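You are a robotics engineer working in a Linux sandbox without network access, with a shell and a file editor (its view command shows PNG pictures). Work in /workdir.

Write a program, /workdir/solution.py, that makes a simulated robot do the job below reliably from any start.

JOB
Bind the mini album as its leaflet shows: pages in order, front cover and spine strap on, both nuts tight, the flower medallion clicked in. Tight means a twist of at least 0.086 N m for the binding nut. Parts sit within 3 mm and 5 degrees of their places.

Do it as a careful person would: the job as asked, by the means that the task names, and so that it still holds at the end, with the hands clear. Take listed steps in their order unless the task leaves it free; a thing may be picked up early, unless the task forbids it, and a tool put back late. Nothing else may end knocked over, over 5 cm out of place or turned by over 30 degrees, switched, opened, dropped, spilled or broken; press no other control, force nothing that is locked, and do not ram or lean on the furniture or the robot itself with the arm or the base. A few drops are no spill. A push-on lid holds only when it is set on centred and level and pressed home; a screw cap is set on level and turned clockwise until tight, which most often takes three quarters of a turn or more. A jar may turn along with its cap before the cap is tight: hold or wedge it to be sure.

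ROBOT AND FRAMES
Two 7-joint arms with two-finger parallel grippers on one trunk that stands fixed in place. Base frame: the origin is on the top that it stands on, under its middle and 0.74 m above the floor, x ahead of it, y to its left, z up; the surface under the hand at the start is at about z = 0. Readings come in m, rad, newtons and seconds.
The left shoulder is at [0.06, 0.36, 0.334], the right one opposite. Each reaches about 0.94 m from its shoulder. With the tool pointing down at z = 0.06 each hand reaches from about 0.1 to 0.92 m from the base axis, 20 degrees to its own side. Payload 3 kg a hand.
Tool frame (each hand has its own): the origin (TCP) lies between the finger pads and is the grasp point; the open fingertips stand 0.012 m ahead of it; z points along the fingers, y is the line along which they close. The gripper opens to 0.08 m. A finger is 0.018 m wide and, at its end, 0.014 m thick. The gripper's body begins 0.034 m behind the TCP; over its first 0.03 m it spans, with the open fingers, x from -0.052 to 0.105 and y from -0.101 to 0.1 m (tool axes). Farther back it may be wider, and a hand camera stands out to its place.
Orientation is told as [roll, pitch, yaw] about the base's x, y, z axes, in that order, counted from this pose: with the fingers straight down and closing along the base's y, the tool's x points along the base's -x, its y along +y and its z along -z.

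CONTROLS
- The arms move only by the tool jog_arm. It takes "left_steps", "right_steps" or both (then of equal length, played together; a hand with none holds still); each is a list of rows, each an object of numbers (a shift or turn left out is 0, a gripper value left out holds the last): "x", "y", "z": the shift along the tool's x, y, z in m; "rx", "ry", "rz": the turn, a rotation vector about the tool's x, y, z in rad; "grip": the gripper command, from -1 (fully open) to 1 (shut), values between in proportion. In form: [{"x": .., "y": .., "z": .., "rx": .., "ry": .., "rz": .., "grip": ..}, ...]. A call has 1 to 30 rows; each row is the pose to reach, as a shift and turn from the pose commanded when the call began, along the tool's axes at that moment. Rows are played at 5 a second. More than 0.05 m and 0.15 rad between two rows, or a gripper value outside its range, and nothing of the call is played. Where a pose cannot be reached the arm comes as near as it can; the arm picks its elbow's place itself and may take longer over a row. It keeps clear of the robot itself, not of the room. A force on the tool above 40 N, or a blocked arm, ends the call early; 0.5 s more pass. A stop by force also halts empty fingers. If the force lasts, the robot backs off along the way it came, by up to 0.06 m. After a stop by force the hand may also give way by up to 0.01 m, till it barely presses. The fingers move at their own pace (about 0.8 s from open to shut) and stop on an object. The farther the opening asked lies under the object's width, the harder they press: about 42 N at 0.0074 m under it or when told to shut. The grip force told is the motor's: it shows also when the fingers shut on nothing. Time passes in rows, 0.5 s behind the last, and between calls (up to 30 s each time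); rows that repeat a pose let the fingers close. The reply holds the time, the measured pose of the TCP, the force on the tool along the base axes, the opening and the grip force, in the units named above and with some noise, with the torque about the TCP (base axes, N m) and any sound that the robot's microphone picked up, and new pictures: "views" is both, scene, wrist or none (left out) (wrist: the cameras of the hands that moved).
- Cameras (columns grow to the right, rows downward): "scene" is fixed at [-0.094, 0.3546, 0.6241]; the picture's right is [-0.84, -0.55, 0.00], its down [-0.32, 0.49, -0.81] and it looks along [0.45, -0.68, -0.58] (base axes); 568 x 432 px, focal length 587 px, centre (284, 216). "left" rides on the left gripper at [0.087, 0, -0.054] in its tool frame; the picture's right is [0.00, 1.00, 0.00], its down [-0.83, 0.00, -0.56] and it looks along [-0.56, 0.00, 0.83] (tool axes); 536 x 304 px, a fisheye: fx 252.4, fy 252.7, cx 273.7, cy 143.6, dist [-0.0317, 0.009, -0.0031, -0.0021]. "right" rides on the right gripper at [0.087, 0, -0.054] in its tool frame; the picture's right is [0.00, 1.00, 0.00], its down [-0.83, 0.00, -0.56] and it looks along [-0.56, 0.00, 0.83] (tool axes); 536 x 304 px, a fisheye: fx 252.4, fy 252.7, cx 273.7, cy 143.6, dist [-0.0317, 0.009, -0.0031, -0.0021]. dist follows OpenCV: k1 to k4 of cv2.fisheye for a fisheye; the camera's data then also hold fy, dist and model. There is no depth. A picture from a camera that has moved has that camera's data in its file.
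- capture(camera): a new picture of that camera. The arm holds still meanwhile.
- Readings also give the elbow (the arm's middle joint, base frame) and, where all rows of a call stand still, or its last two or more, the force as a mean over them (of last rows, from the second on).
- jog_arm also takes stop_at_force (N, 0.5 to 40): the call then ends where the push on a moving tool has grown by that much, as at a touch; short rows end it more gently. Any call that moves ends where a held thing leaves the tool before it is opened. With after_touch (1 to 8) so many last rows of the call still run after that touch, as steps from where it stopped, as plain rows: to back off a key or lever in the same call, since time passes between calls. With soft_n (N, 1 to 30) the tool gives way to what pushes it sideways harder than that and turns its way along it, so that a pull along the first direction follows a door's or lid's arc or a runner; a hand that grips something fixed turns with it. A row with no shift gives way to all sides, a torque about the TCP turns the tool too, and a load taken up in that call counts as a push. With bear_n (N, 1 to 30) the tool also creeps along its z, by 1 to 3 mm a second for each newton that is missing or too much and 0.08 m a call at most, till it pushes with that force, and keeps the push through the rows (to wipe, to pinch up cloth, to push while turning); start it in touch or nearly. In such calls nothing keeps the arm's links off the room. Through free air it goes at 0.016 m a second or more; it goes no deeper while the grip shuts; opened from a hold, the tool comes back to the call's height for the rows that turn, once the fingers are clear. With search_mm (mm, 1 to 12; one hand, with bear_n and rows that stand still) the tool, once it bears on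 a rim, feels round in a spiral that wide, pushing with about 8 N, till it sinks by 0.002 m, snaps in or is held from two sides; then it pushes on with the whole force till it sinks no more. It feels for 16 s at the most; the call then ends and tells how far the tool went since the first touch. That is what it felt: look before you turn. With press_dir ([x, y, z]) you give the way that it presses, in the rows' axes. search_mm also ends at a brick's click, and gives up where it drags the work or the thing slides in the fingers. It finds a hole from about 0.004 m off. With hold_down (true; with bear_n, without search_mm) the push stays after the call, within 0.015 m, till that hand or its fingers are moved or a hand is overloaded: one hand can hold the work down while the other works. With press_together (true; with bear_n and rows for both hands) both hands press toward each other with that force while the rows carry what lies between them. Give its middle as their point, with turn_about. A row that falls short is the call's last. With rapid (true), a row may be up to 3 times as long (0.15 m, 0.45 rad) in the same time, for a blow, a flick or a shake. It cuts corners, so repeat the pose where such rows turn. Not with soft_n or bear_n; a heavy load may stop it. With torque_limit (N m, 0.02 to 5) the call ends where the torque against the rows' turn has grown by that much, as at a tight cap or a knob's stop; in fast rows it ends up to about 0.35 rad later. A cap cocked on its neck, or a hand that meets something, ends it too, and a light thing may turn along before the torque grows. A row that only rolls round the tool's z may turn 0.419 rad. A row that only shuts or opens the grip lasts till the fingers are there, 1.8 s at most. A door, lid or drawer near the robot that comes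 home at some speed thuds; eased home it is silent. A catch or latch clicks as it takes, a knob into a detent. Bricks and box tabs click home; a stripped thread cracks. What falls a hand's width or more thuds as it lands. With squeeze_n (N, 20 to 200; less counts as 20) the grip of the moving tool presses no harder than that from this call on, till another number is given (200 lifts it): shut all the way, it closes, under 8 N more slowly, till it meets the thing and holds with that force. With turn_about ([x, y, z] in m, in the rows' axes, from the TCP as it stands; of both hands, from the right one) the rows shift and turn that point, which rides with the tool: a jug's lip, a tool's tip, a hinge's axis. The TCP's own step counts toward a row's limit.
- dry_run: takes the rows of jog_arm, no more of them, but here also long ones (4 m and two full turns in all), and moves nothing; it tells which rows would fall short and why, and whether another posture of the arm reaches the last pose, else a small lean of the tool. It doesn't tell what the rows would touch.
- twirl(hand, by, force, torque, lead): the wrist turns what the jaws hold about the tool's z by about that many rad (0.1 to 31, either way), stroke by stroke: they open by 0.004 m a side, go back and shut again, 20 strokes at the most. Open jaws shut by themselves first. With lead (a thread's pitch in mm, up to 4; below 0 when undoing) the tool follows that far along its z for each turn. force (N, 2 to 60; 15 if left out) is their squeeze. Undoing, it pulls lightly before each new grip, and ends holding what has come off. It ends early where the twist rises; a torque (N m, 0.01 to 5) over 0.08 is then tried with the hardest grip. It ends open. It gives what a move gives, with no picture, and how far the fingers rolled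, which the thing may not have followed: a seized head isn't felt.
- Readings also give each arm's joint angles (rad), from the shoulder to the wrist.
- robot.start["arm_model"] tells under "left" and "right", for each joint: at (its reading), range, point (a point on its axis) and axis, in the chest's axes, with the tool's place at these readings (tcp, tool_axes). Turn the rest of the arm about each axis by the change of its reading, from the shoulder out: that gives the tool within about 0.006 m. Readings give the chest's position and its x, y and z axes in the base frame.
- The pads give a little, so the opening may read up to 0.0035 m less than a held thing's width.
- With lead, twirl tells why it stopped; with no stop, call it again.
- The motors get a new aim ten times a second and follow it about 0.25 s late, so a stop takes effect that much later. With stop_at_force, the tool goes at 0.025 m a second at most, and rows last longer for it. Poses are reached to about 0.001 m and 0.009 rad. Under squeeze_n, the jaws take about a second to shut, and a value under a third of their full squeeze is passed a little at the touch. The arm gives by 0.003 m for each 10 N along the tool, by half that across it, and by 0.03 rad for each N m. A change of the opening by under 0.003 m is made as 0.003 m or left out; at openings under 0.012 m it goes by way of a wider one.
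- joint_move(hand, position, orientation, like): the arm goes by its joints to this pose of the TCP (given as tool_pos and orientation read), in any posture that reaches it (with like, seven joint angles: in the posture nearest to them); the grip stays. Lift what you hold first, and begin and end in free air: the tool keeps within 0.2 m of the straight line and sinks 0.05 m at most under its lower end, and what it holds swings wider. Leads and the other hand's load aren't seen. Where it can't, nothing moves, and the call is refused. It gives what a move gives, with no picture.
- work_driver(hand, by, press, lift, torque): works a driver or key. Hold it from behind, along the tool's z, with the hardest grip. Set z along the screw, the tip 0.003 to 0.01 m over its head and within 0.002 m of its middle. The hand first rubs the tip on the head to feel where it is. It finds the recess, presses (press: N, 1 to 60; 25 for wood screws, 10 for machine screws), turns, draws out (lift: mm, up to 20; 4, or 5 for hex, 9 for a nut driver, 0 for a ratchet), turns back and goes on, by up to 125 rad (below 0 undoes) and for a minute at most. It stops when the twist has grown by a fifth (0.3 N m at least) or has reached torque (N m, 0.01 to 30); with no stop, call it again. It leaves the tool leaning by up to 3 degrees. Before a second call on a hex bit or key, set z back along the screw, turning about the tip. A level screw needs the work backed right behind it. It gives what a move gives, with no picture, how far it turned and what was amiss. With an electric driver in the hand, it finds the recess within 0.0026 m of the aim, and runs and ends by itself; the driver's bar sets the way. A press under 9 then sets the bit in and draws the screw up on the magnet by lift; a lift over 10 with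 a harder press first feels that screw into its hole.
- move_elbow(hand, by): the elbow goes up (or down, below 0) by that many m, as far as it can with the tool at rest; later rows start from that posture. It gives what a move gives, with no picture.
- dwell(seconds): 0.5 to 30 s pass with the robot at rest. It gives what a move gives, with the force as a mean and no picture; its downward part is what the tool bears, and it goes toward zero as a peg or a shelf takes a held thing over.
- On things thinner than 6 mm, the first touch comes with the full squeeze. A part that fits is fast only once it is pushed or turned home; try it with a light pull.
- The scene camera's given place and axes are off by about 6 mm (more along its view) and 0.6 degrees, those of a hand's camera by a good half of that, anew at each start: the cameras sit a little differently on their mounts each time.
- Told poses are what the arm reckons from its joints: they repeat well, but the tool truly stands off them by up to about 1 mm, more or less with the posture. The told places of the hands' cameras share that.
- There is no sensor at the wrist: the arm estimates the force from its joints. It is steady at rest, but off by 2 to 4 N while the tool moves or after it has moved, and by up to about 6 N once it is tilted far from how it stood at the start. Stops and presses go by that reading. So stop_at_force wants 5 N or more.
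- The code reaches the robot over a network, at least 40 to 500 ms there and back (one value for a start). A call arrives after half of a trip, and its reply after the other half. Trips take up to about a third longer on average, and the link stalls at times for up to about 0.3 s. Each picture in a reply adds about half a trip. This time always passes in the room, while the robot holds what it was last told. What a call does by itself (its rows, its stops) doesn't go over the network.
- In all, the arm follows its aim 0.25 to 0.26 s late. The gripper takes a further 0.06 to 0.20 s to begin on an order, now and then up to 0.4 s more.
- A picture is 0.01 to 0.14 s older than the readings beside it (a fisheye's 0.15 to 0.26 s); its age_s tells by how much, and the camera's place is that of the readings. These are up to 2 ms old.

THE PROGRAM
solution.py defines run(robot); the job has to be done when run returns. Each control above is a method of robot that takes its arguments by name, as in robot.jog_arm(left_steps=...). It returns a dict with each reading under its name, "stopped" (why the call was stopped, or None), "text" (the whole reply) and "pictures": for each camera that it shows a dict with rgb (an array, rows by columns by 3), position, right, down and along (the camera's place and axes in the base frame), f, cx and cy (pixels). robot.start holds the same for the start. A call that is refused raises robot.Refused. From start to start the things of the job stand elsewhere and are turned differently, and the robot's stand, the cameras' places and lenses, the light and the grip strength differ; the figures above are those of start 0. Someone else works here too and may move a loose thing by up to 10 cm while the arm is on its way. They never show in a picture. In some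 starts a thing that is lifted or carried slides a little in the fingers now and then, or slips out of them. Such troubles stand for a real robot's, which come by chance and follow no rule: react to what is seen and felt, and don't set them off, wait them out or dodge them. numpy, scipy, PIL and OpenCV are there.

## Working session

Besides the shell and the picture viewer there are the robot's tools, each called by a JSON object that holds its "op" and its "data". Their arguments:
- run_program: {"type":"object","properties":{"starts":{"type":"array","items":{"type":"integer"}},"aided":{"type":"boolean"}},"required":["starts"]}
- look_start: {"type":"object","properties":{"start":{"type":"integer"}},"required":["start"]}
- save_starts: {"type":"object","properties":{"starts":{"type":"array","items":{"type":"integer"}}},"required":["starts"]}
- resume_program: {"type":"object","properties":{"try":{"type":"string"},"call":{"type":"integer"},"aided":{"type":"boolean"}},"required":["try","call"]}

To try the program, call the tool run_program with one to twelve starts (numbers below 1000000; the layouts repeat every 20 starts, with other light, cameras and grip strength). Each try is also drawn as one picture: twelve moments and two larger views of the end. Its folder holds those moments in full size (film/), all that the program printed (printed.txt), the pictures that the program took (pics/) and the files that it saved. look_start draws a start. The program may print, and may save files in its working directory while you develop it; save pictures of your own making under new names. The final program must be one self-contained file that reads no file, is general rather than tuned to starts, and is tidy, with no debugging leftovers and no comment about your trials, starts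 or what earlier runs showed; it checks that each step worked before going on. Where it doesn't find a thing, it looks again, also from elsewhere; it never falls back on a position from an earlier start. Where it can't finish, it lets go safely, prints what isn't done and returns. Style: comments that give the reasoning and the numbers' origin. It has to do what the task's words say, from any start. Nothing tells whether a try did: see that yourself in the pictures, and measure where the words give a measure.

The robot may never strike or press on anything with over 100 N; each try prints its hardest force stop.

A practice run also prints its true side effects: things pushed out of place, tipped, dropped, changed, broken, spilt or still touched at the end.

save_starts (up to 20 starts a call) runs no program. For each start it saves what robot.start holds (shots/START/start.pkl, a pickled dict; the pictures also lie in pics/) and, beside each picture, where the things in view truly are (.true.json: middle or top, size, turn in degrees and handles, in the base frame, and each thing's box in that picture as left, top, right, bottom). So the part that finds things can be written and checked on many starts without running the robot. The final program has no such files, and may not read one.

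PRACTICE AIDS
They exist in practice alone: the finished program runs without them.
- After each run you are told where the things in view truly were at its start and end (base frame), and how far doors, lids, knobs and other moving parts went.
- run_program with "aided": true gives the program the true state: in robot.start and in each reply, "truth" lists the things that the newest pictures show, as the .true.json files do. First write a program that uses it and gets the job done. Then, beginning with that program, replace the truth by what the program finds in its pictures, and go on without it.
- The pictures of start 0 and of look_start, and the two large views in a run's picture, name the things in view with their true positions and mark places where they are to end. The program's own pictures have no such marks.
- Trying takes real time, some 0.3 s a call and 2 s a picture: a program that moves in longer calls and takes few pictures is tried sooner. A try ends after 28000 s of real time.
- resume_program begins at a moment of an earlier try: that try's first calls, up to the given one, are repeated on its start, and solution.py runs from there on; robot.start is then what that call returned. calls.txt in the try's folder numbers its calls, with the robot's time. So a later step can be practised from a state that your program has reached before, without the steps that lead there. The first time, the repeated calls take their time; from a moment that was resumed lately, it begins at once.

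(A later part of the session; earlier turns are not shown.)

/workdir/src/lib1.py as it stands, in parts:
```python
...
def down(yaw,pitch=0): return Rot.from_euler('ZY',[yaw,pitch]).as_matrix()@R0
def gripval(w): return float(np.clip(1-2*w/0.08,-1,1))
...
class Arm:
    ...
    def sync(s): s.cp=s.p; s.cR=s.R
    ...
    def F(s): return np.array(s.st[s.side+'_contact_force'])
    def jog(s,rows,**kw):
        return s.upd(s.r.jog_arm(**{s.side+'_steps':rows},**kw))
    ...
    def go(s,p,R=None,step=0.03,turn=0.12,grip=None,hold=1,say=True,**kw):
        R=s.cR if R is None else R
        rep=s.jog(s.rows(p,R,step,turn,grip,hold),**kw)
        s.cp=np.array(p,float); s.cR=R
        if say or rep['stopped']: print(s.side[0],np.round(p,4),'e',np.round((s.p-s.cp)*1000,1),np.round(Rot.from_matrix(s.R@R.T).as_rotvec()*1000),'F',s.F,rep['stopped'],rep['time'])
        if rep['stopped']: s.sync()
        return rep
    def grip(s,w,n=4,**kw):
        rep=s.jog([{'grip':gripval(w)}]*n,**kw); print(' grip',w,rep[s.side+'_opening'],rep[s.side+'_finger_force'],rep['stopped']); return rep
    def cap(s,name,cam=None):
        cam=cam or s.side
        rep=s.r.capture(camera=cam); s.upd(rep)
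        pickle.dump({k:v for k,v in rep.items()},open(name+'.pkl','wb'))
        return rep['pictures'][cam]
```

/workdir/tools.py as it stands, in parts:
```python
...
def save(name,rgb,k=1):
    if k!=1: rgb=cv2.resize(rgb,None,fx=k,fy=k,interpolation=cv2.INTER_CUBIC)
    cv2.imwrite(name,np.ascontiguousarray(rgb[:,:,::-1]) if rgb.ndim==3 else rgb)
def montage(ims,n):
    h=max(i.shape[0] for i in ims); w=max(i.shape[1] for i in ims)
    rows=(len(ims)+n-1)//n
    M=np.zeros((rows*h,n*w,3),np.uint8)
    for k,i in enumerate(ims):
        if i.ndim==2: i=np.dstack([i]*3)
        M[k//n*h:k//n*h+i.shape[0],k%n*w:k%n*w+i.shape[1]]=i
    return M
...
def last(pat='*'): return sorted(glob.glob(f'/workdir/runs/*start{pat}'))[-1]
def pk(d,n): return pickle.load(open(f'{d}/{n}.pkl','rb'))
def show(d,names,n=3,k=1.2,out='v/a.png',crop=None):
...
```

{"op": "resume_program", "data": {"try": "007_start18", "call": 80, "aided": true}}

```text
start 18: the program ran to its end; ended at 263 s after 56 calls; force stops 1, the hardest at 112 N; side effects: album nut is still touched; picture: runs/009_start18/film.png
truly, at the start (base frame, m): album back cover middle [0.232, -0.115, 0.012], turned -82.0 degrees; album page middle [0.357, -0.249, 0.017], turned -91.0 degrees; album page middle [0.366, 0.103, 0.017], turned -91.0 degrees; album page middle [0.359, -0.161, 0.017], turned -91.0 degrees; album page middle [0.363, 0.015, 0.017], turned -91.0 degrees; album front cover middle [0.361, -0.073, 0.018], turned -91.0 degrees; spine strap middle [0.182, 0.072, 0.021], turned -73.0 degrees; binding nut middle [0.203, -0.205, 0.014], turned 97.0 degrees; binding nut middle [0.21, -0.254, 0.014], turned 97.0 degrees; flower medallion middle [0.197, 0.025, 0.02],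 turned -73.0 degrees; album leaflet middle [0.546, -0.056, 0.133], turned -90.0 degrees; brush glue middle [0.395, 0.22, 0.068], turned -90.0 degrees; navy card back middle [0.402, 0.29, 0.019], turned -90.0 degrees; inked core middle [0.33, 0.22, 0.02], turned -90.0 degrees; right layer board middle [0.325, 0.255, 0.022], turned -90.0 degrees; page board middle [0.361, -0.073, 0.008], turned -91.0 degrees
truly, at the end (base frame, m): album back cover middle [0.225, -0.086, 0.012], turned -128.0 degrees; album page middle [0.225, -0.086, 0.004], turned -128.0 degrees; album page middle [0.225, -0.086, 0.007], turned -128.0 degrees; album page middle [0.225, -0.086, 0.009], turned -128.0 degrees; album page middle [0.225, -0.086, 0.011], turned -128.0 degrees; album front cover middle [0.224, -0.086, 0.014], turned -128.0 degrees; spine strap middle [0.237, -0.069, 0.02], turned -128.0 degrees; binding nut middle [0.263, -0.089, 0.027], turned 39.0 degrees; binding nut middle [0.21, -0.254, 0.014], turned 97.0 degrees; flower medallion middle [0.197, 0.025, 0.02], turned -73.0 degrees; page board middle [0.361, -0.073, 0.008], turned -91.0 degrees; nut board middle [0.206, -0.229, 0.004], turned -83.0 degrees; trim board middle [0.189, 0.048, 0.008], turned -73.0 degrees; album leaflet middle [0.546, -0.056, 0.133], turned -90.0 degrees; glass cabochon middle [0.25, 0.22, 0.018], turned -90.0 degrees; inked core middle [0.33, 0.22, 0.02], turned -90.0 degrees
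z 0.0367->0.0365 yaw -1.59 F [-0.9  1.4  5. ] Mz -0.03 op 0.0151 None [([0.223, -0.091, 0.012], -121.0), ([0.261, -0.09, 0.028], -82.0)] 163.8
z 0.0378->0.0374 yaw 0.67 F [0.2 0.2 5. ] Mz -0.22 op 0.0151 stopped in row 9 (left hand): the force on the tool passed its limit at 112 N (the readings are from after the stop); the commanded pose is now the measured one [([0.219, -0.089, 0.013], -123.0), ([0.257, -0.088, 0.029], -132.0)] 175.9
z 0.0381->0.0379 yaw 0.50 F [-0.5 -2.5  4.6] Mz -0.14 op 0.0149 None [([0.224, -0.089, 0.012], -124.0), ([0.262, -0.09, 0.028], 170.0)] 185.2
z 0.0379->0.0377 yaw 0.50 F [0.6 1.1 5.3] Mz -0.14 op 0.0149 None [([0.224, -0.089, 0.012], -125.0), ([0.262, -0.09, 0.028], 108.0)] 195.0
z 0.0386->0.0384 yaw 0.49 F [0.5 0.8 4.6] Mz -0.12 op 0.0149 None [([0.224, -0.089, 0.012], -125.0), ([0.262, -0.091, 0.027], 47.0)] 204.2
z 0.0383->0.0381 yaw 0.50 F [0.9 1.2 4.1] Mz -0.11 op 0.0147 None [([0.222, -0.089, 0.012], -126.0), ([0.26, -0.09, 0.027], -15.0)] 213.7
z 0.0386->0.0383 yaw 0.51 F [-0.5  1.6  6.5] Mz -0.07 op 0.0149 None [([0.223, -0.089, 0.012], -125.0), ([0.261, -0.091, 0.027], -76.0)] 223.1
z 0.0369->0.0366 yaw 0.50 F [1.5 0.  7.8] Mz -0.21 op 0.0149 None [([0.222, -0.089, 0.012], -126.0), ([0.26, -0.091, 0.027], -137.0)] 232.7
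z 0.0373->0.0370 yaw 0.49 F [-3.3  0.5  7.2] Mz 0.01 op 0.0149 None [([0.224, -0.087, 0.012], -125.0), ([0.262, -0.089, 0.027], 163.0)] 242.4
z 0.0371->0.0368 yaw 0.48 F [0.3 2.3 3.9] Mz -0.05 op 0.0149 None [([0.224, -0.088, 0.012], -126.0), ([0.262, -0.09, 0.027], 101.0)] 252.1
z 0.0377->0.0375 yaw 0.49 F [-1.6  2.2  5.8] Mz -0.09 op 0.0149 None [([0.224, -0.086, 0.012], -128.0), ([0.262, -0.089, 0.027], 39.0)] 261.9
```

```bash
cd /workdir; sed -n 1,16p runs/009_start18/calls.txt | tr '\n' ';'; python3 -c "
from tools import *
fs=sorted(glob.glob(last()+'/film/*'))
print([f.split('/')[-1] for f in fs])
a=pk(last(),'a'); print(a['text'])
save('v/a.png',montage([cv2.imread(f)[:,57:583,::-1] for f in fs[1:4]+fs[-1:]]+[a['pictures']['left']['rgb'][::-1,::-1]],3))"
```

```text
1 2.7 s jog_arm;2 5.3 s jog_arm;3 7.3 s jog_arm;4 9.1 s jog_arm;5 12.3 s jog_arm;6 14.1 s jog_arm;7 16.5 s jog_arm;8 17.8 s jog_arm;9 20.2 s jog_arm;10 22.0 s jog_arm;11 24.0 s jog_arm;12 27.0 s jog_arm;13 28.8 s jog_arm;14 32.0 s jog_arm;15 33.8 s jog_arm;16 36.6 s jog_arm;['00_152s.png', '01_160s.png', '02_172s.png', '03_181s.png', '04_191s.png', '05_202s.png', '06_202s.png', '07_214s.png', '08_225s.png', '09_238s.png', '10_252s.png', '11_263s.png']
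taken
```

View /workdir/v/a.png

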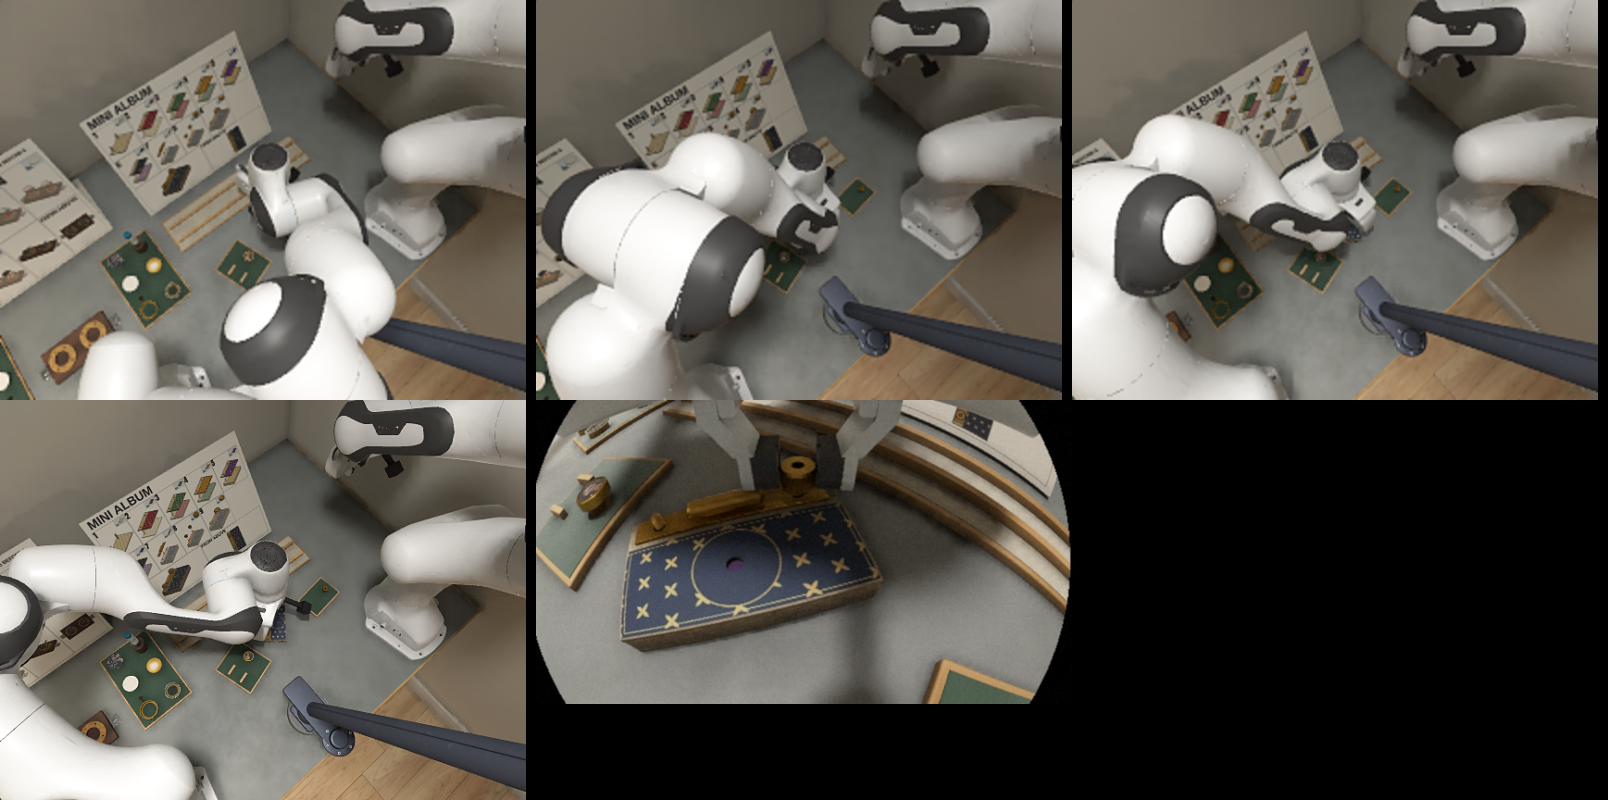

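```bash
cd /workdir; cat > src/e4.py <<'E'
def run(robot):
    st=dict(robot.start); R=Arm(robot,'right',st); L=Arm(robot,'left',st)
    def tr(): return [(t['centre'],t['yaw']) for t in st['truth'] if t['name'] in('binding nut','album back cover') and t['centre'][1]>-0.2]
    xy=np.array([0.2608,-0.0898]); L.cp=np.r_[xy,0.036]; L.cR=down(0)
    L.go(np.r_[xy,0.0382]); L.grip(0.024,1); L.go(np.r_[xy,0.0388],down(-0.2))
    rep=robot.dry_run(left_steps=[{'rz':1.0},{'rz':3.0}]); print({k:v for k,v in rep.items() if k!='truth'})
    for i in range(10):
        n=8; a=0.41
        rows=[{'grip':1},{'z':0.0012}]+[{'z':0.0012+0.00005*j,'rz':a*j} for j in range(1,n+1)]+[{'z':0.0004,'rz':a*n},{'z':0.0004,'rz':a*n,'grip':gripval(0.024)}]+[{'rz':a*j} for j in range(n-1,-1,-1)]
        try: rep=L.jog(rows,squeeze_n=20)
        except robot.Refused as e:
            print(e); rows=[{'grip':1},{'z':0.0014}]+[{'z':0.0014,'rz':a*j} for j in range(1,n+1)]+[{'rz':a*n},{'rz':a*n,'grip':gripval(0.024)}]+[{'rz':a*j} for j in range(n-1,-1,-1)]
            rep=L.jog(rows,squeeze_n=20)
        print(np.round((L.p-L.cp)*1000,1),st['left_orientation'],L.F,rep['stopped'],tr(),rep['time'])
        if rep['stopped']: break
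    print(st['left_joint angles']); L.cap('a')
E
cat src/lib1.py src/e4.py > solution.py
```

```text
(no output)
```

{"op": "resume_program", "data": {"try": "007_start18", "call": 80, "aided": true}}

```text
start 18: the program ran to its end; ended at 213 s after 15 calls; force stops 0; side effects: none; picture: runs/010_start18/film.png
truly, at the start (base frame, m): album back cover middle [0.232, -0.115, 0.012], turned -82.0 degrees; album page middle [0.357, -0.249, 0.017], turned -91.0 degrees; album page middle [0.366, 0.103, 0.017], turned -91.0 degrees; album page middle [0.359, -0.161, 0.017], turned -91.0 degrees; album page middle [0.363, 0.015, 0.017], turned -91.0 degrees; album front cover middle [0.361, -0.073, 0.018], turned -91.0 degrees; spine strap middle [0.182, 0.072, 0.021], turned -73.0 degrees; binding nut middle [0.203, -0.205, 0.014], turned 97.0 degrees; binding nut middle [0.21, -0.254, 0.014], turned 97.0 degrees; flower medallion middle [0.197, 0.025, 0.02], turned -73.0 degrees; album leaflet middle [0.546, -0.056, 0.133], turned -90.0 degrees; brush glue middle [0.395, 0.22, 0.068], turned -90.0 degrees; navy card back middle [0.402, 0.29, 0.019], turned -90.0 degrees; inked core middle [0.33, 0.22, 0.02], turned -90.0 degrees; right layer board middle [0.325, 0.255, 0.022], turned -90.0 degrees; page board middle [0.361, -0.073, 0.008], turned -91.0 degrees
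truly, at the end (base frame, m): album back cover middle [0.227, -0.106, 0.012], turned -99.0 degrees; album page middle [0.227, -0.106, 0.004], turned -100.0 degrees; album page middle [0.227, -0.106, 0.007], turned -100.0 degrees; album page middle [0.227, -0.106, 0.009], turned -100.0 degrees; album page middle [0.228, -0.106, 0.012], turned -99.0 degrees; album front cover middle [0.227, -0.106, 0.014], turned -100.0 degrees; spine strap middle [0.231, -0.086, 0.02], turned -99.0 degrees; binding nut middle [0.262, -0.09, 0.024], turned 18.0 degrees; binding nut middle [0.21, -0.254, 0.014], turned 97.0 degrees; flower medallion middle [0.197, 0.025, 0.02], turned -73.0 degrees; page board middle [0.361, -0.073, 0.008], turned -91.0 degrees; nut board middle [0.206, -0.229, 0.004], turned -83.0 degrees; trim board middle [0.189, 0.048, 0.008], turned -73.0 degrees; album leaflet middle [0.546, -0.056, 0.133], turned -90.0 degrees; glass cabochon middle [0.25, 0.22, 0.018], turned -90.0 degrees; right layer board middle [0.325, 0.255, 0.022], turned -90.0 degrees
l [ 0.2608 -0.0898  0.0382] e [-0.2 -0.1 -0.1] [-2.  1.  0.] F [ 0.7 -0.5  1.4] None 153.1
 grip 0.024 0.0241 0.1 None
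l [ 0.2608 -0.0898  0.0388] e [0.1 0.  0.5] [ 0.  0. -1.] F [0.8 0.9 1.3] None 156.3
{'stopped': None, 'text': 'every row is in reach', 'every row is in reach': '', 'pictures': {}}
[-0.2 -0.3  0. ] [0.0, 0.0, -0.196] [-0.5  1.2  1. ] None [([0.233, -0.115, 0.012], -83.0), ([0.262, -0.09, 0.028], -91.0)] 162.2
[ 0.6 -0.2  0.3] [0.0, 0.001, -0.196] [-0.2  1.4  2.2] None [([0.23, -0.113, 0.012], -86.0), ([0.261, -0.09, 0.027], 82.0)] 167.8
[ 0.1 -0.6 -0.3] [0.001, -0.002, -0.188] [ 0.9 -0.2  1.5] None [([0.231, -0.112, 0.012], -89.0), ([0.262, -0.09, 0.027], -106.0)] 173.2
[ 0.5 -0.5  0.3] [0.0, 0.0, -0.196] [0.3 0.3 1.5] None [([0.228, -0.11, 0.012], -91.0), ([0.261, -0.09, 0.027], 65.0)] 178.9
[ 0.4 -0.3 -0.2] [-0.002, 0.001, -0.194] [0.1 0.1 2.7] None [([0.229, -0.109, 0.012], -94.0), ([0.262, -0.091, 0.026], -123.0)] 184.5
[ 0.1 -0.9  0.6] [0.002, 0.0, -0.189] [-0.3  0.2  1.6] None [([0.227, -0.108, 0.012], -94.0), ([0.261, -0.09, 0.026], 50.0)] 190.2
[ 0.3 -0.3  0.2] [0.002, -0.002, -0.196] [ 0.  -0.1  1.2] None [([0.227, -0.108, 0.012], -95.0), ([0.261, -0.09, 0.025], -138.0)] 195.8
[ 0.6 -0.7  0.3] [0.002, 0.0, -0.192] [2.  0.8 1.5] None [([0.227, -0.108, 0.012], -96.0), ([0.261, -0.09, 0.025], 33.0)] 201.2
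[ 0.  -0.4 -0.2] [-0.002, 0.004, -0.194] [ 0.5 -0.3  1.3] None [([0.226, -0.107, 0.012], -97.0), ([0.261, -0.09, 0.025], -155.0)] 206.8
[ 0.4 -0.4 -0.2] [-0.003, 0.004, -0.194] [0.8 0.9 0.6] None [([0.227, -0.106, 0.012], -99.0), ([0.262, -0.09, 0.024], 18.0)] 212.4
[0.63, 0.496, 0.438, 2.363, -0.567, 0.377, 1.361]
```

```bash
cd /workdir; tail -1 runs/010*/calls.txt
```

```text
95 212.6 s capture
```

```bash
cd /workdir; cat > src/e4.py <<'E'
def run(robot):
    st=dict(robot.start); R=Arm(robot,'right',st); L=Arm(robot,'left',st)
    def tr(): return [(t['centre'],t['yaw']) for t in st['truth'] if t['name'] in('binding nut','album back cover') and t['centre'][1]>-0.2]
    xy=np.array([0.2608,-0.0898]); L.cp=np.r_[xy,0.0388]; L.cR=down(-0.2)
    by=np.radians(-9); z=0.0325
    L.go(np.r_[xy,0.0388],down(by+0.5)); L.go(np.r_[xy,z]); L.cap('deep')
    done=False
    for s in range(8):
        L.jog([{'grip':1}],squeeze_n=200)
        L.go(np.r_[xy,z-0.006],step=0.003,say=False)
        out=[]
        for j in range(1,6):
            rep=L.go(np.r_[xy,z-0.006],down(by+0.5-0.2*j),say=False,hold=2)
            out.append((st['left_moment'][2],round(st['left_orientation'][2]-by,3),*[t[1] for t in tr()]))
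        print(L.F,L.p,st['left_finger_force'],st['left_opening'],out,tr())
        L.go(np.r_[xy,z],say=False); L.jog([{'grip':gripval(0.024)}])
        if abs(tr()[0][1]+99)>7: break
        L.go(np.r_[xy,z],down(by+0.5),say=False)
    L.cap('a')
E
cat src/lib1.py src/e4.py > solution.py
```

```text
(no output)
```

{"op": "resume_program", "data": {"try": "010_start18", "call": 95, "aided": true}}

```text
start 18: the program ran to its end; ended at 311 s after 63 calls; force stops 0; side effects: none; picture: runs/011_start18/film.png
truly, at the start (base frame, m): album back cover middle [0.232, -0.115, 0.012], turned -82.0 degrees; album page middle [0.357, -0.249, 0.017], turned -91.0 degrees; album page middle [0.366, 0.103, 0.017], turned -91.0 degrees; album page middle [0.359, -0.161, 0.017], turned -91.0 degrees; album page middle [0.363, 0.015, 0.017], turned -91.0 degrees; album front cover middle [0.361, -0.073, 0.018], turned -91.0 degrees; spine strap middle [0.182, 0.072, 0.021], turned -73.0 degrees; binding nut middle [0.203, -0.205, 0.014], turned 97.0 degrees; binding nut middle [0.21, -0.254, 0.014], turned 97.0 degrees; flower medallion middle [0.197, 0.025, 0.02], turned -73.0 degrees; album leaflet middle [0.546, -0.056, 0.133], turned -90.0 degrees; brush glue middle [0.395, 0.22, 0.068], turned -90.0 degrees; navy card back middle [0.402, 0.29, 0.019], turned -90.0 degrees; inked core middle [0.33, 0.22, 0.02], turned -90.0 degrees; right layer board middle [0.325, 0.255, 0.022], turned -90.0 degrees; page board middle [0.361, -0.073, 0.008], turned -91.0 degrees
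truly, at the end (base frame, m): album back cover middle [0.225, -0.101, 0.012], turned -107.0 degrees; album page middle [0.225, -0.101, 0.004], turned -107.0 degrees; album page middle [0.225, -0.101, 0.007], turned -107.0 degrees; album page middle [0.225, -0.101, 0.009], turned -107.0 degrees; album page middle [0.225, -0.101, 0.012], turned -107.0 degrees; album front cover middle [0.225, -0.101, 0.014], turned -108.0 degrees; spine strap middle [0.231, -0.08, 0.02], turned -107.0 degrees; binding nut middle [0.262, -0.09, 0.023], turned 57.0 degrees; binding nut middle [0.21, -0.254, 0.014], turned 97.0 degrees; flower medallion middle [0.197, 0.025, 0.02], turned -73.0 degrees; page board middle [0.361, -0.073, 0.008], turned -91.0 degrees; nut board middle [0.206, -0.229, 0.004], turned -83.0 degrees; trim board middle [0.189, 0.048, 0.008], turned -73.0 degrees; album leaflet middle [0.546, -0.056, 0.133], turned -90.0 degrees; glass cabochon middle [0.25, 0.22, 0.018], turned -90.0 degrees; right layer board middle [0.325, 0.255, 0.022], turned -90.0 degrees
l [ 0.2608 -0.0898  0.0388] e [-0.3 -0.2  0.1] [3. 3. 1.] F [1.4 1.  2. ] None 214.8
l [ 0.2608 -0.0898  0.0325] e [-0.2 -0.4  0.3] [3. 3. 1.] F [1.2 0.3 1.8] None 216.0
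[ 0.9  1.9 17.5] [ 0.2616 -0.0913  0.0322] 34.2 0.0151 [(0.01, np.float64(0.302), -99.0, 7.0), (-0.08, np.float64(0.1), -100.0, -5.0), (-0.01, np.float64(-0.096), -100.0, -16.0), (-0.08, np.float64(-0.299), -100.0, -28.0), (0.04, np.float64(-0.496), -100.0, -39.0)] [([0.228, -0.107, 0.012], -100.0), ([0.263, -0.092, 0.024], -39.0)]
[-0.2 -1.5 14.1] [ 0.2615 -0.0914  0.0318] 34.6 0.0151 [(-0.04, np.float64(0.302), -100.0, -50.0), (0.04, np.float64(0.101), -100.0, -61.0), (0.08, np.float64(-0.098), -100.0, -73.0), (-0.12, np.float64(-0.3), -100.0, -84.0), (0.01, np.float64(-0.497), -100.0, -95.0)] [([0.227, -0.107, 0.012], -100.0), ([0.262, -0.091, 0.024], -95.0)]
[-1.  -0.3 16.5] [ 0.2616 -0.0914  0.0319] 33.8 0.0149 [(-0.12, np.float64(0.304), -101.0, -106.0), (-0.07, np.float64(0.098), -101.0, -118.0), (-0.15, np.float64(-0.1), -101.0, -129.0), (-0.12, np.float64(-0.295), -101.0, -140.0), (0.04, np.float64(-0.498), -101.0, -151.0)] [([0.227, -0.106, 0.012], -101.0), ([0.262, -0.091, 0.024], -151.0)]
[-0.2 -1.  14. ] [ 0.2614 -0.0917  0.0316] 33.9 0.0149 [(-0.06, np.float64(0.302), -101.0, -161.0), (0.03, np.float64(0.1), -101.0, -172.0), (-0.07, np.float64(-0.101), -101.0, 177.0), (-0.06, np.float64(-0.3), -101.0, 166.0), (-0.18, np.float64(-0.503), -101.0, 155.0)] [([0.226, -0.106, 0.012], -101.0), ([0.262, -0.091, 0.024], 155.0)]
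[-1.7  5.9 19.6] [ 0.2608 -0.0899  0.032 ] 33.6 0.0149 [(-0.06, np.float64(0.3), -101.0, 143.0), (-0.05, np.float64(0.099), -101.0, 131.0), (-0.06, np.float64(-0.098), -101.0, 120.0), (-0.16, np.float64(-0.297), -101.0, 109.0), (-0.15, np.float64(-0.499), -101.0, 98.0)] [([0.226, -0.104, 0.012], -101.0), ([0.262, -0.09, 0.023], 98.0)]
[ 0.3  1.2 10.5] [ 0.2613 -0.0904  0.0306] 34.1 0.0151 [(0.05, np.float64(0.302), -101.0, 86.0), (0.14, np.float64(0.103), -101.0, 75.0), (0.06, np.float64(-0.098), -102.0, 66.0), (-0.03, np.float64(-0.297), -107.0, 57.0), (-0.04, np.float64(-0.499), -107.0, 57.0)] [([0.225, -0.101, 0.012], -107.0), ([0.262, -0.09, 0.023], 57.0)]
```

```bash
cd /workdir; tail -1 runs/011*/calls.txt;  python3 -c "
from tools import *
show(last(),['deep','a'],3,2.5,crop=(0,300,130,410))"
```

```text
158 310.4 s capture
```

View /workdir/v/a.png

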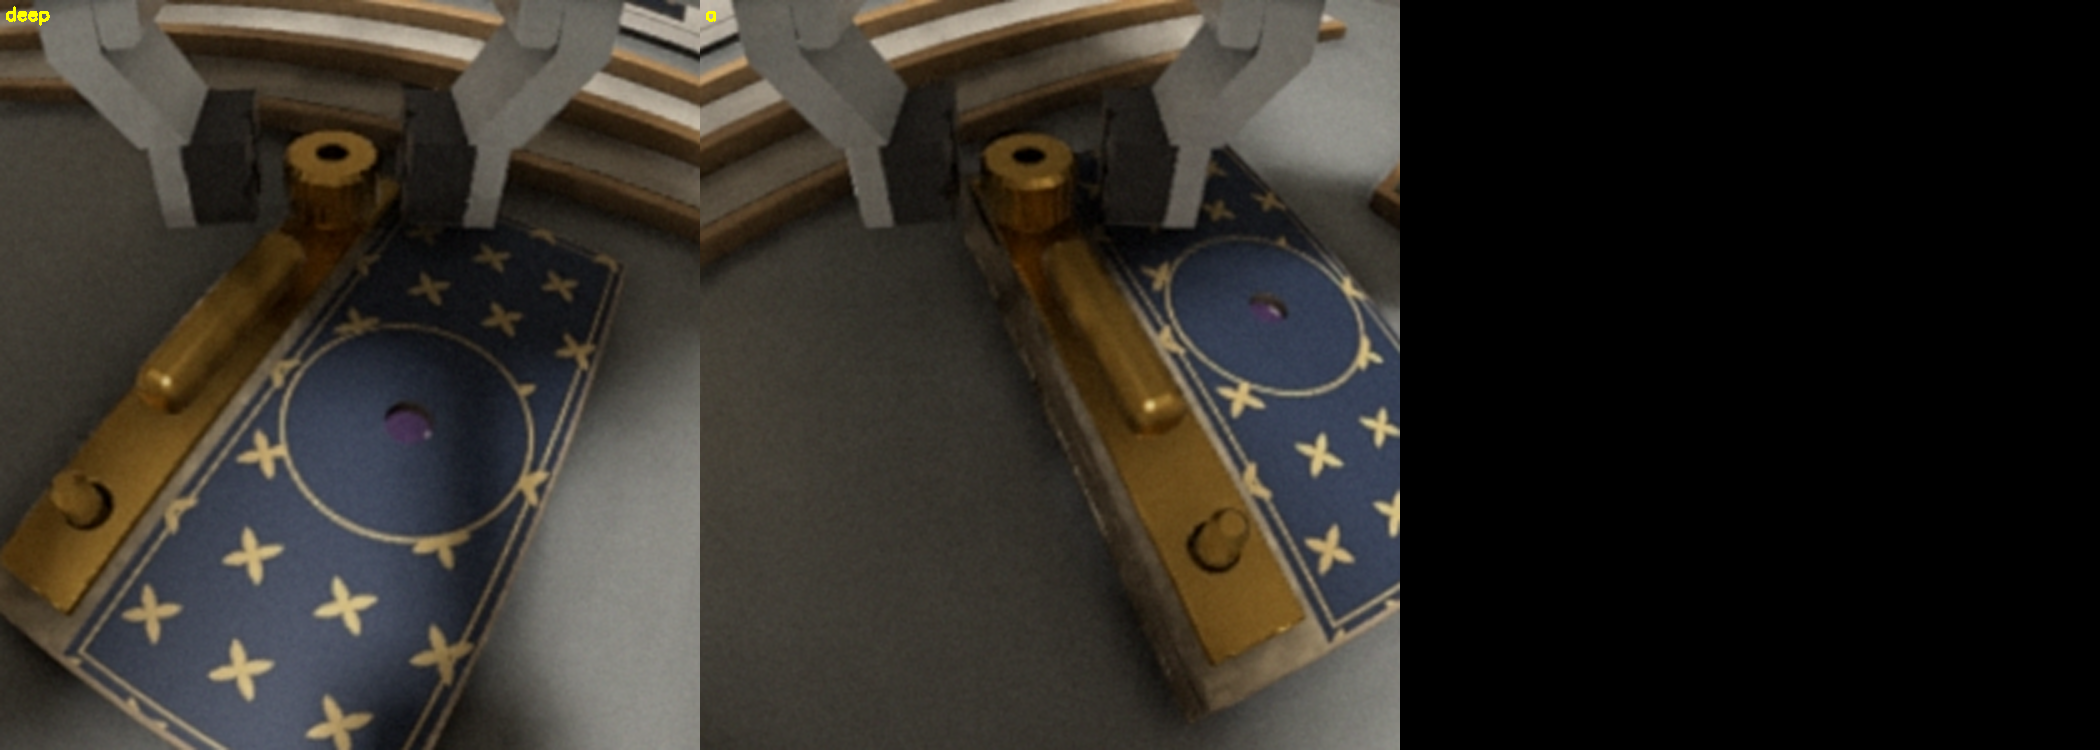

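```bash
cd /workdir; cat > src/e4.py <<'E'
def run(robot):
    st=dict(robot.start); R=Arm(robot,'right',st); L=Arm(robot,'left',st)
    def tr(): return [t['yaw'] for t in st['truth'] if t['name'] in('binding nut','album back cover') and t['centre'][1]>-0.2]
    xy=np.array([0.2608,-0.0898]); z=0.0325; by=np.radians(-9); L.cp=np.r_[xy,z]; L.cR=down(by+0.5)
    def trial(lim,ang,press,free=False):
        by=np.radians(tr()[0]+90)
        d=np.array([*xy,z])-L.p; L.go(L.cp+d,down(by+0.45),say=False)
        if not free:
            L.jog([{'grip':1}],squeeze_n=200); L.go(L.cp-[0,0,press],step=0.003,say=False)
        y0=st['left_orientation'][2]; m0=st['left_moment'][2]; F0=L.F[2]; t0=tr()
        n=int(ang/0.05)
        rep=L.jog([{'rz':0.05*(j+1)} for j in range(n)],torque_limit=lim)
        print(lim,'free' if free else press,'turned',round(y0-st['left_orientation'][2],3),'Mz',m0,st['left_moment'][2],'Fz',F0,L.F[2],t0,tr(),(rep['stopped'] or '')[:150],[k for k in rep if 'sound' in k or 'heard' in k])
        if rep['stopped']: L.sync()
        else: L.cR=L.cR@Rot.from_rotvec([0,0,0.05*n]).as_matrix()
        if not free:
            L.go(np.r_[L.cp[:2],z],say=False); L.jog([{'grip':gripval(0.024)}])
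    for lim in [0.03,0.06,0.1]: trial(lim,0.6,0,True)
    trial(0.06,0.3,0.006)
    for lim in [0.06,0.1,0.14,0.18,0.24,0.3,0.4]: trial(lim,0.6,0.007)
E
cat src/lib1.py src/e4.py > solution.py
```

```text
(no output)
```

{"op": "resume_program", "data": {"try": "011_start18", "call": 148, "aided": true}}

```text
start 18: the program ran to its end; ended at 388 s after 54 calls; force stops 0; side effects: none; picture: runs/012_start18/film.png
truly, at the start (base frame, m): album back cover middle [0.232, -0.115, 0.012], turned -82.0 degrees; album page middle [0.357, -0.249, 0.017], turned -91.0 degrees; album page middle [0.366, 0.103, 0.017], turned -91.0 degrees; album page middle [0.359, -0.161, 0.017], turned -91.0 degrees; album page middle [0.363, 0.015, 0.017], turned -91.0 degrees; album front cover middle [0.361, -0.073, 0.018], turned -91.0 degrees; spine strap middle [0.182, 0.072, 0.021], turned -73.0 degrees; binding nut middle [0.203, -0.205, 0.014], turned 97.0 degrees; binding nut middle [0.21, -0.254, 0.014], turned 97.0 degrees; flower medallion middle [0.197, 0.025, 0.02], turned -73.0 degrees; album leaflet middle [0.546, -0.056, 0.133], turned -90.0 degrees; brush glue middle [0.395, 0.22, 0.068], turned -90.0 degrees; navy card back middle [0.402, 0.29, 0.019], turned -90.0 degrees; inked core middle [0.33, 0.22, 0.02], turned -90.0 degrees; right layer board middle [0.325, 0.255, 0.022], turned -90.0 degrees; page board middle [0.361, -0.073, 0.008], turned -91.0 degrees
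truly, at the end (base frame, m): album back cover middle [0.223, -0.095, 0.012], turned -116.0 degrees; album page middle [0.223, -0.095, 0.004], turned -116.0 degrees; album page middle [0.223, -0.095, 0.007], turned -116.0 degrees; album page middle [0.223, -0.095, 0.009], turned -116.0 degrees; album page middle [0.223, -0.095, 0.012], turned -116.0 degrees; album front cover middle [0.223, -0.094, 0.014], turned -116.0 degrees; spine strap middle [0.232, -0.075, 0.02], turned -116.0 degrees; binding nut middle [0.261, -0.09, 0.023], turned 50.0 degrees; binding nut middle [0.21, -0.254, 0.014], turned 97.0 degrees; flower medallion middle [0.197, 0.025, 0.02], turned -73.0 degrees; page board middle [0.361, -0.073, 0.008], turned -91.0 degrees; nut board middle [0.206, -0.229, 0.004], turned -83.0 degrees; trim board middle [0.189, 0.048, 0.008], turned -73.0 degrees; album leaflet middle [0.546, -0.056, 0.133], turned -90.0 degrees; glass cabochon middle [0.25, 0.22, 0.018], turned -90.0 degrees; right layer board middle [0.325, 0.255, 0.022], turned -90.0 degrees
0.03 free turned 0.031 Mz -0.14 -0.11 Fz 3.1 2.6 [-101.0, 98.0] [-101.0, 98.0] stopped in row 2 (left hand): the torque grew by the amount asked; the commanded pose is now the measured one []
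0.06 free turned 0.545 Mz 0.12 -0.11 Fz 2.0 0.7 [-101.0, 98.0] [-101.0, 98.0]  []
0.1 free turned 0.55 Mz 0.04 -0.01 Fz 0.9 1.4 [-101.0, 98.0] [-101.0, 98.0]  []
0.06 0.006 turned 0.002 Mz -0.08 0.03 Fz 15.9 0.8 [-101.0, 98.0] [-98.0, 97.0] stopped in row 2 (left hand): the torque grew by the amount asked; the commanded pose is now the measured one []
0.06 0.007 turned 0.104 Mz -0.05 0.06 Fz 20.4 3.4 [-98.0, 97.0] [-97.0, 91.0] stopped in row 3 (left hand): the torque grew by the amount asked; the commanded pose is now the measured one []
0.1 0.007 turned 0.08 Mz -0.1 0.05 Fz 21.4 1.4 [-97.0, 91.0] [-97.0, 90.0] stopped in row 3 (left hand): the torque grew by the amount asked; the commanded pose is now the measured one []
0.14 0.007 turned 0.52 Mz 0.07 -0.08 Fz 19.8 2.3 [-96.0, 90.0] [-96.0, 72.0] stopped in row 11 (left hand): the torque grew by the amount asked; the commanded pose is now the measured one []
0.18 0.007 turned 0.544 Mz -0.01 0.03 Fz 17.8 12.6 [-96.0, 72.0] [-101.0, 67.0]  []
0.24 0.007 turned 0.544 Mz 0.02 0.08 Fz 20.0 11.4 [-101.0, 67.0] [-106.0, 61.0]  []
0.3 0.007 turned 0.539 Mz 0.08 0.22 Fz 20.4 11.9 [-106.0, 60.0] [-110.0, 56.0]  []
0.4 0.007 turned 0.544 Mz -0.07 -0.05 Fz 20.6 11.9 [-112.0, 54.0] [-115.0, 50.0]  []
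```

```bash
cd /workdir; tail -1 runs/012*/calls.txt; cat > src/e4.py <<'E'
def run(robot):
    st=dict(robot.start); R=Arm(robot,'right',st); L=Arm(robot,'left',st)
    def tr(): return [(t['centre'],t['yaw'],t['tilt'],t['foot_top_z']) for t in st['truth'] if t['name'] in('flower medallion','album back cover')]
    L.go(L.p+[0,0,0.06],down(-0.3),grip=-1)
    L.go([0.44,-0.14,0.10],down(0,-0.45)); L.cap('l1')
    L.go([0.45,-0.04,0.12],down(0,-0.45)); 
    L.go([0.475,-0.135,0.075],down(0,-0.45)); L.cap('l2')
    L.go([0.43,-0.135,0.12],down(0,-0.45));
    L.go([0.50,-0.135,0.165],down(0,-0.45)); L.cap('l3')
    L.go([0.40,-0.1,0.15],down(0))
    m=np.array([0.197,0.025]); y=np.radians(17-90)
    L.go(np.r_[m,0.08],down(y),grip=gripval(0.04)); L.go(np.r_[m,0.045]); L.cap('m0')
    L.go(np.r_[m,0.0335],step=0.005); L.grip(0,1,squeeze_n=30); L.go(np.r_[m,0.07],step=0.01); L.cap('m1'); print(tr())
    by=np.radians(-26); h=np.array([0.223,-0.0945])-0.008*np.array([-np.sin(by),np.cos(by)])
    L.go(np.r_[h,0.07],down(by-np.pi/2)); L.go(np.r_[h,0.042]); L.cap('m2')
    for z in np.arange(0.036,0.0235,-0.001):
        rep=L.go(np.r_[h,z]); print('  ',tr()[-1],[l for l in rep['text'].split('\n') if not l.startswith(('left','right','chest','time','stops'))])
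    L.go(np.r_[h,0.030]); L.go(np.r_[h,0.032]); print(tr()); L.grip(0.04,1); L.go(np.r_[h,0.05]); L.cap('m3'); print(tr())
E
cat src/lib1.py src/e4.py > solution.py
```

```text
202 388.2 s jog_arm
```

{"op": "resume_program", "data": {"try": "012_start18", "call": 202, "aided": true}}

```text
start 18: the program ran to its end; ended at 438 s after 38 calls; force stops 0; side effects: none; picture: runs/013_start18/film.png
truly, at the start (base frame, m): album back cover middle [0.232, -0.115, 0.012], turned -82.0 degrees; album page middle [0.357, -0.249, 0.017], turned -91.0 degrees; album page middle [0.366, 0.103, 0.017], turned -91.0 degrees; album page middle [0.359, -0.161, 0.017], turned -91.0 degrees; album page middle [0.363, 0.015, 0.017], turned -91.0 degrees; album front cover middle [0.361, -0.073, 0.018], turned -91.0 degrees; spine strap middle [0.182, 0.072, 0.021], turned -73.0 degrees; binding nut middle [0.203, -0.205, 0.014], turned 97.0 degrees; binding nut middle [0.21, -0.254, 0.014], turned 97.0 degrees; flower medallion middle [0.197, 0.025, 0.02], turned -73.0 degrees; album leaflet middle [0.546, -0.056, 0.133], turned -90.0 degrees; brush glue middle [0.395, 0.22, 0.068], turned -90.0 degrees; navy card back middle [0.402, 0.29, 0.019], turned -90.0 degrees; inked core middle [0.33, 0.22, 0.02], turned -90.0 degrees; right layer board middle [0.325, 0.255, 0.022], turned -90.0 degrees; page board middle [0.361, -0.073, 0.008], turned -91.0 degrees
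truly, at the end (base frame, m): album back cover middle [0.224, -0.095, 0.012], turned -115.0 degrees; album page middle [0.224, -0.095, 0.004], turned -115.0 degrees; album page middle [0.224, -0.095, 0.007], turned -115.0 degrees; album page middle [0.224, -0.095, 0.009], turned -115.0 degrees; album page middle [0.224, -0.095, 0.012], turned -115.0 degrees; album front cover middle [0.224, -0.094, 0.014], turned -116.0 degrees; spine strap middle [0.233, -0.075, 0.02], turned -115.0 degrees; binding nut middle [0.262, -0.089, 0.023], turned 50.0 degrees; binding nut middle [0.21, -0.254, 0.014], turned 97.0 degrees; flower medallion middle [0.22, -0.101, 0.021], turned -115.0 degrees; nut board middle [0.206, -0.229, 0.004], turned -83.0 degrees; page board middle [0.361, -0.073, 0.008], turned -91.0 degrees; trim board middle [0.191, 0.048, 0.008], turned -72.0 degrees; album leaflet middle [0.548, -0.058, 0.133], turned -90.0 degrees; glass cabochon middle [0.25, 0.22, 0.018], turned -90.0 degrees; right layer board middle [0.325, 0.255, 0.022], turned -90.0 degrees
0.1017  0.042 ] e [ 0.3 -0.4  0. ] [ 2. -4. -1.] F [-0.7  0.2  1.9] None 416.7
l [ 0.2195 -0.1017  0.036 ] e [ 0.3 -0.6  0.2] [ 2. -4. -1.] F [0.1 0.  1.5] None 418.4
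   ([0.22, -0.102, 0.022], -116.0, 0, [0.016, 0.029]) []
l [ 0.2195 -0.1017  0.035 ] e [ 0.4 -0.3  0. ] [ 2. -4. -1.] F [-0.1  0.2  1.3] None 419.6
   ([0.22, -0.102, 0.021], -116.0, 0, [0.015, 0.028]) []
l [ 0.2195 -0.1017  0.034 ] e [ 0.4 -0.4  0.7] [ 2. -4. -1.] F [ 0.  -0.1  2.8] None 420.8
   ([0.221, -0.102, 0.021], -116.0, 0, [0.014, 0.028]) []
l [ 0.2195 -0.1017  0.033 ] e [ 0.5 -0.6  1.6] [ 0. -4. -1.] F [0.  0.8 7.1] None 422.0
   ([0.221, -0.102, 0.021], -116.0, 0, [0.014, 0.028]) []
l [ 0.2195 -0.1017  0.032 ] e [ 0.3 -0.8  2.6] [-0. -5. -1.] F [1.  0.3 9.3] None 423.2
   ([0.22, -0.102, 0.021], -116.0, 0, [0.014, 0.028]) []
l [ 0.2195 -0.1017  0.031 ] e [ 0.2 -0.7  3.6] [-0. -5. -1.] F [0.7 0.4 9.3] None 424.4
   ([0.22, -0.102, 0.021], -116.0, 0, [0.014, 0.028]) []
l [ 0.2195 -0.1017  0.03  ] e [ 0.7 -0.9  4.7] [-0. -5. -1.] F [ 0.8  2.4 14.9] None 425.6
   ([0.22, -0.102, 0.021], -116.0, 0, [0.014, 0.028]) []
l [ 0.2195 -0.1017  0.029 ] e [ 0.7 -0.9  5.7] [-0. -5. -1.] F [ 0.7  2.3 14.8] None 426.8
   ([0.22, -0.102, 0.021], -116.0, 0, [0.014, 0.028]) []
l [ 0.2195 -0.1017  0.028 ] e [ 0.4 -1.1  5.5] [-0. -5. -1.] F [ 0.3  2.2 15.7] None 428.0
   ([0.221, -0.102, 0.021], -115.0, 0, [0.014, 0.028]) []
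l [ 0.2195 -0.1017  0.027 ] e [ 0.3 -1.3  5.3] [-0. -5. -1.] F [ 0.   1.5 14.8] None 429.2
   ([0.221, -0.102, 0.021], -115.0, 0, [0.014, 0.028]) []
l [ 0.2195 -0.1017  0.026 ] e [ 0.8 -0.9  5. ] [-0. -5. -1.] F [-1.2  0.3 15. ] None 430.4
   ([0.221, -0.102, 0.021], -115.0, 0, [0.014, 0.028]) []
l [ 0.2195 -0.1017  0.025 ] e [ 0.7 -1.   5.9] [-0. -5. -1.] F [-0.8  2.4 17.9] None 431.6
   ([0.221, -0.102, 0.021], -115.0, 0, [0.014, 0.028]) []
l [ 0.2195 -0.1017  0.024 ] e [ 0.8 -1.   6.8] [-1. -7. -1.] F [-1.9  1.7 20.4] None 432.9
   ([0.221, -0.102, 0.021], -115.0, 0, [0.014, 0.028]) []
l [ 0.2195 -0.1017  0.03  ] e [ 0.1 -0.5  1.4] [ 2. -4. -0.] F [0.2 0.3 5. ] None 434.1
l [ 0.2195 -0.1017  0.032 ] e [ 0.2 -0.2  0. ] [ 2. -4. -1.] F [-0.3  0.1  1. ] None 435.3
[([0.224, -0.095, 0.012], -115.0, 0, [0.0, 0.024]), ([0.22, -0.101, 0.022], -115.0, 0, [0.015, 0.028])]
 grip 0.04 0.0401 0.1 None
l [ 0.2195 -0.1017  0.05  ] e [ 0.4 -0.4  0.2] [ 2. -4. -1.] F [0.4 0.8 1.7] None 437.7
[([0.224, -0.095, 0.012], -115.0, 0, [0.0, 0.024]), ([0.22, -0.101, 0.021], -115.0, 0, [0.014, 0.028])]
```

```bash
cd /workdir; python3 -c "
from tools import *
show(last(),['l2','l3','m0','m1','m2','m3'],3,2.4,crop=(0,230,150,390))"
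```

```text
(no output)
```

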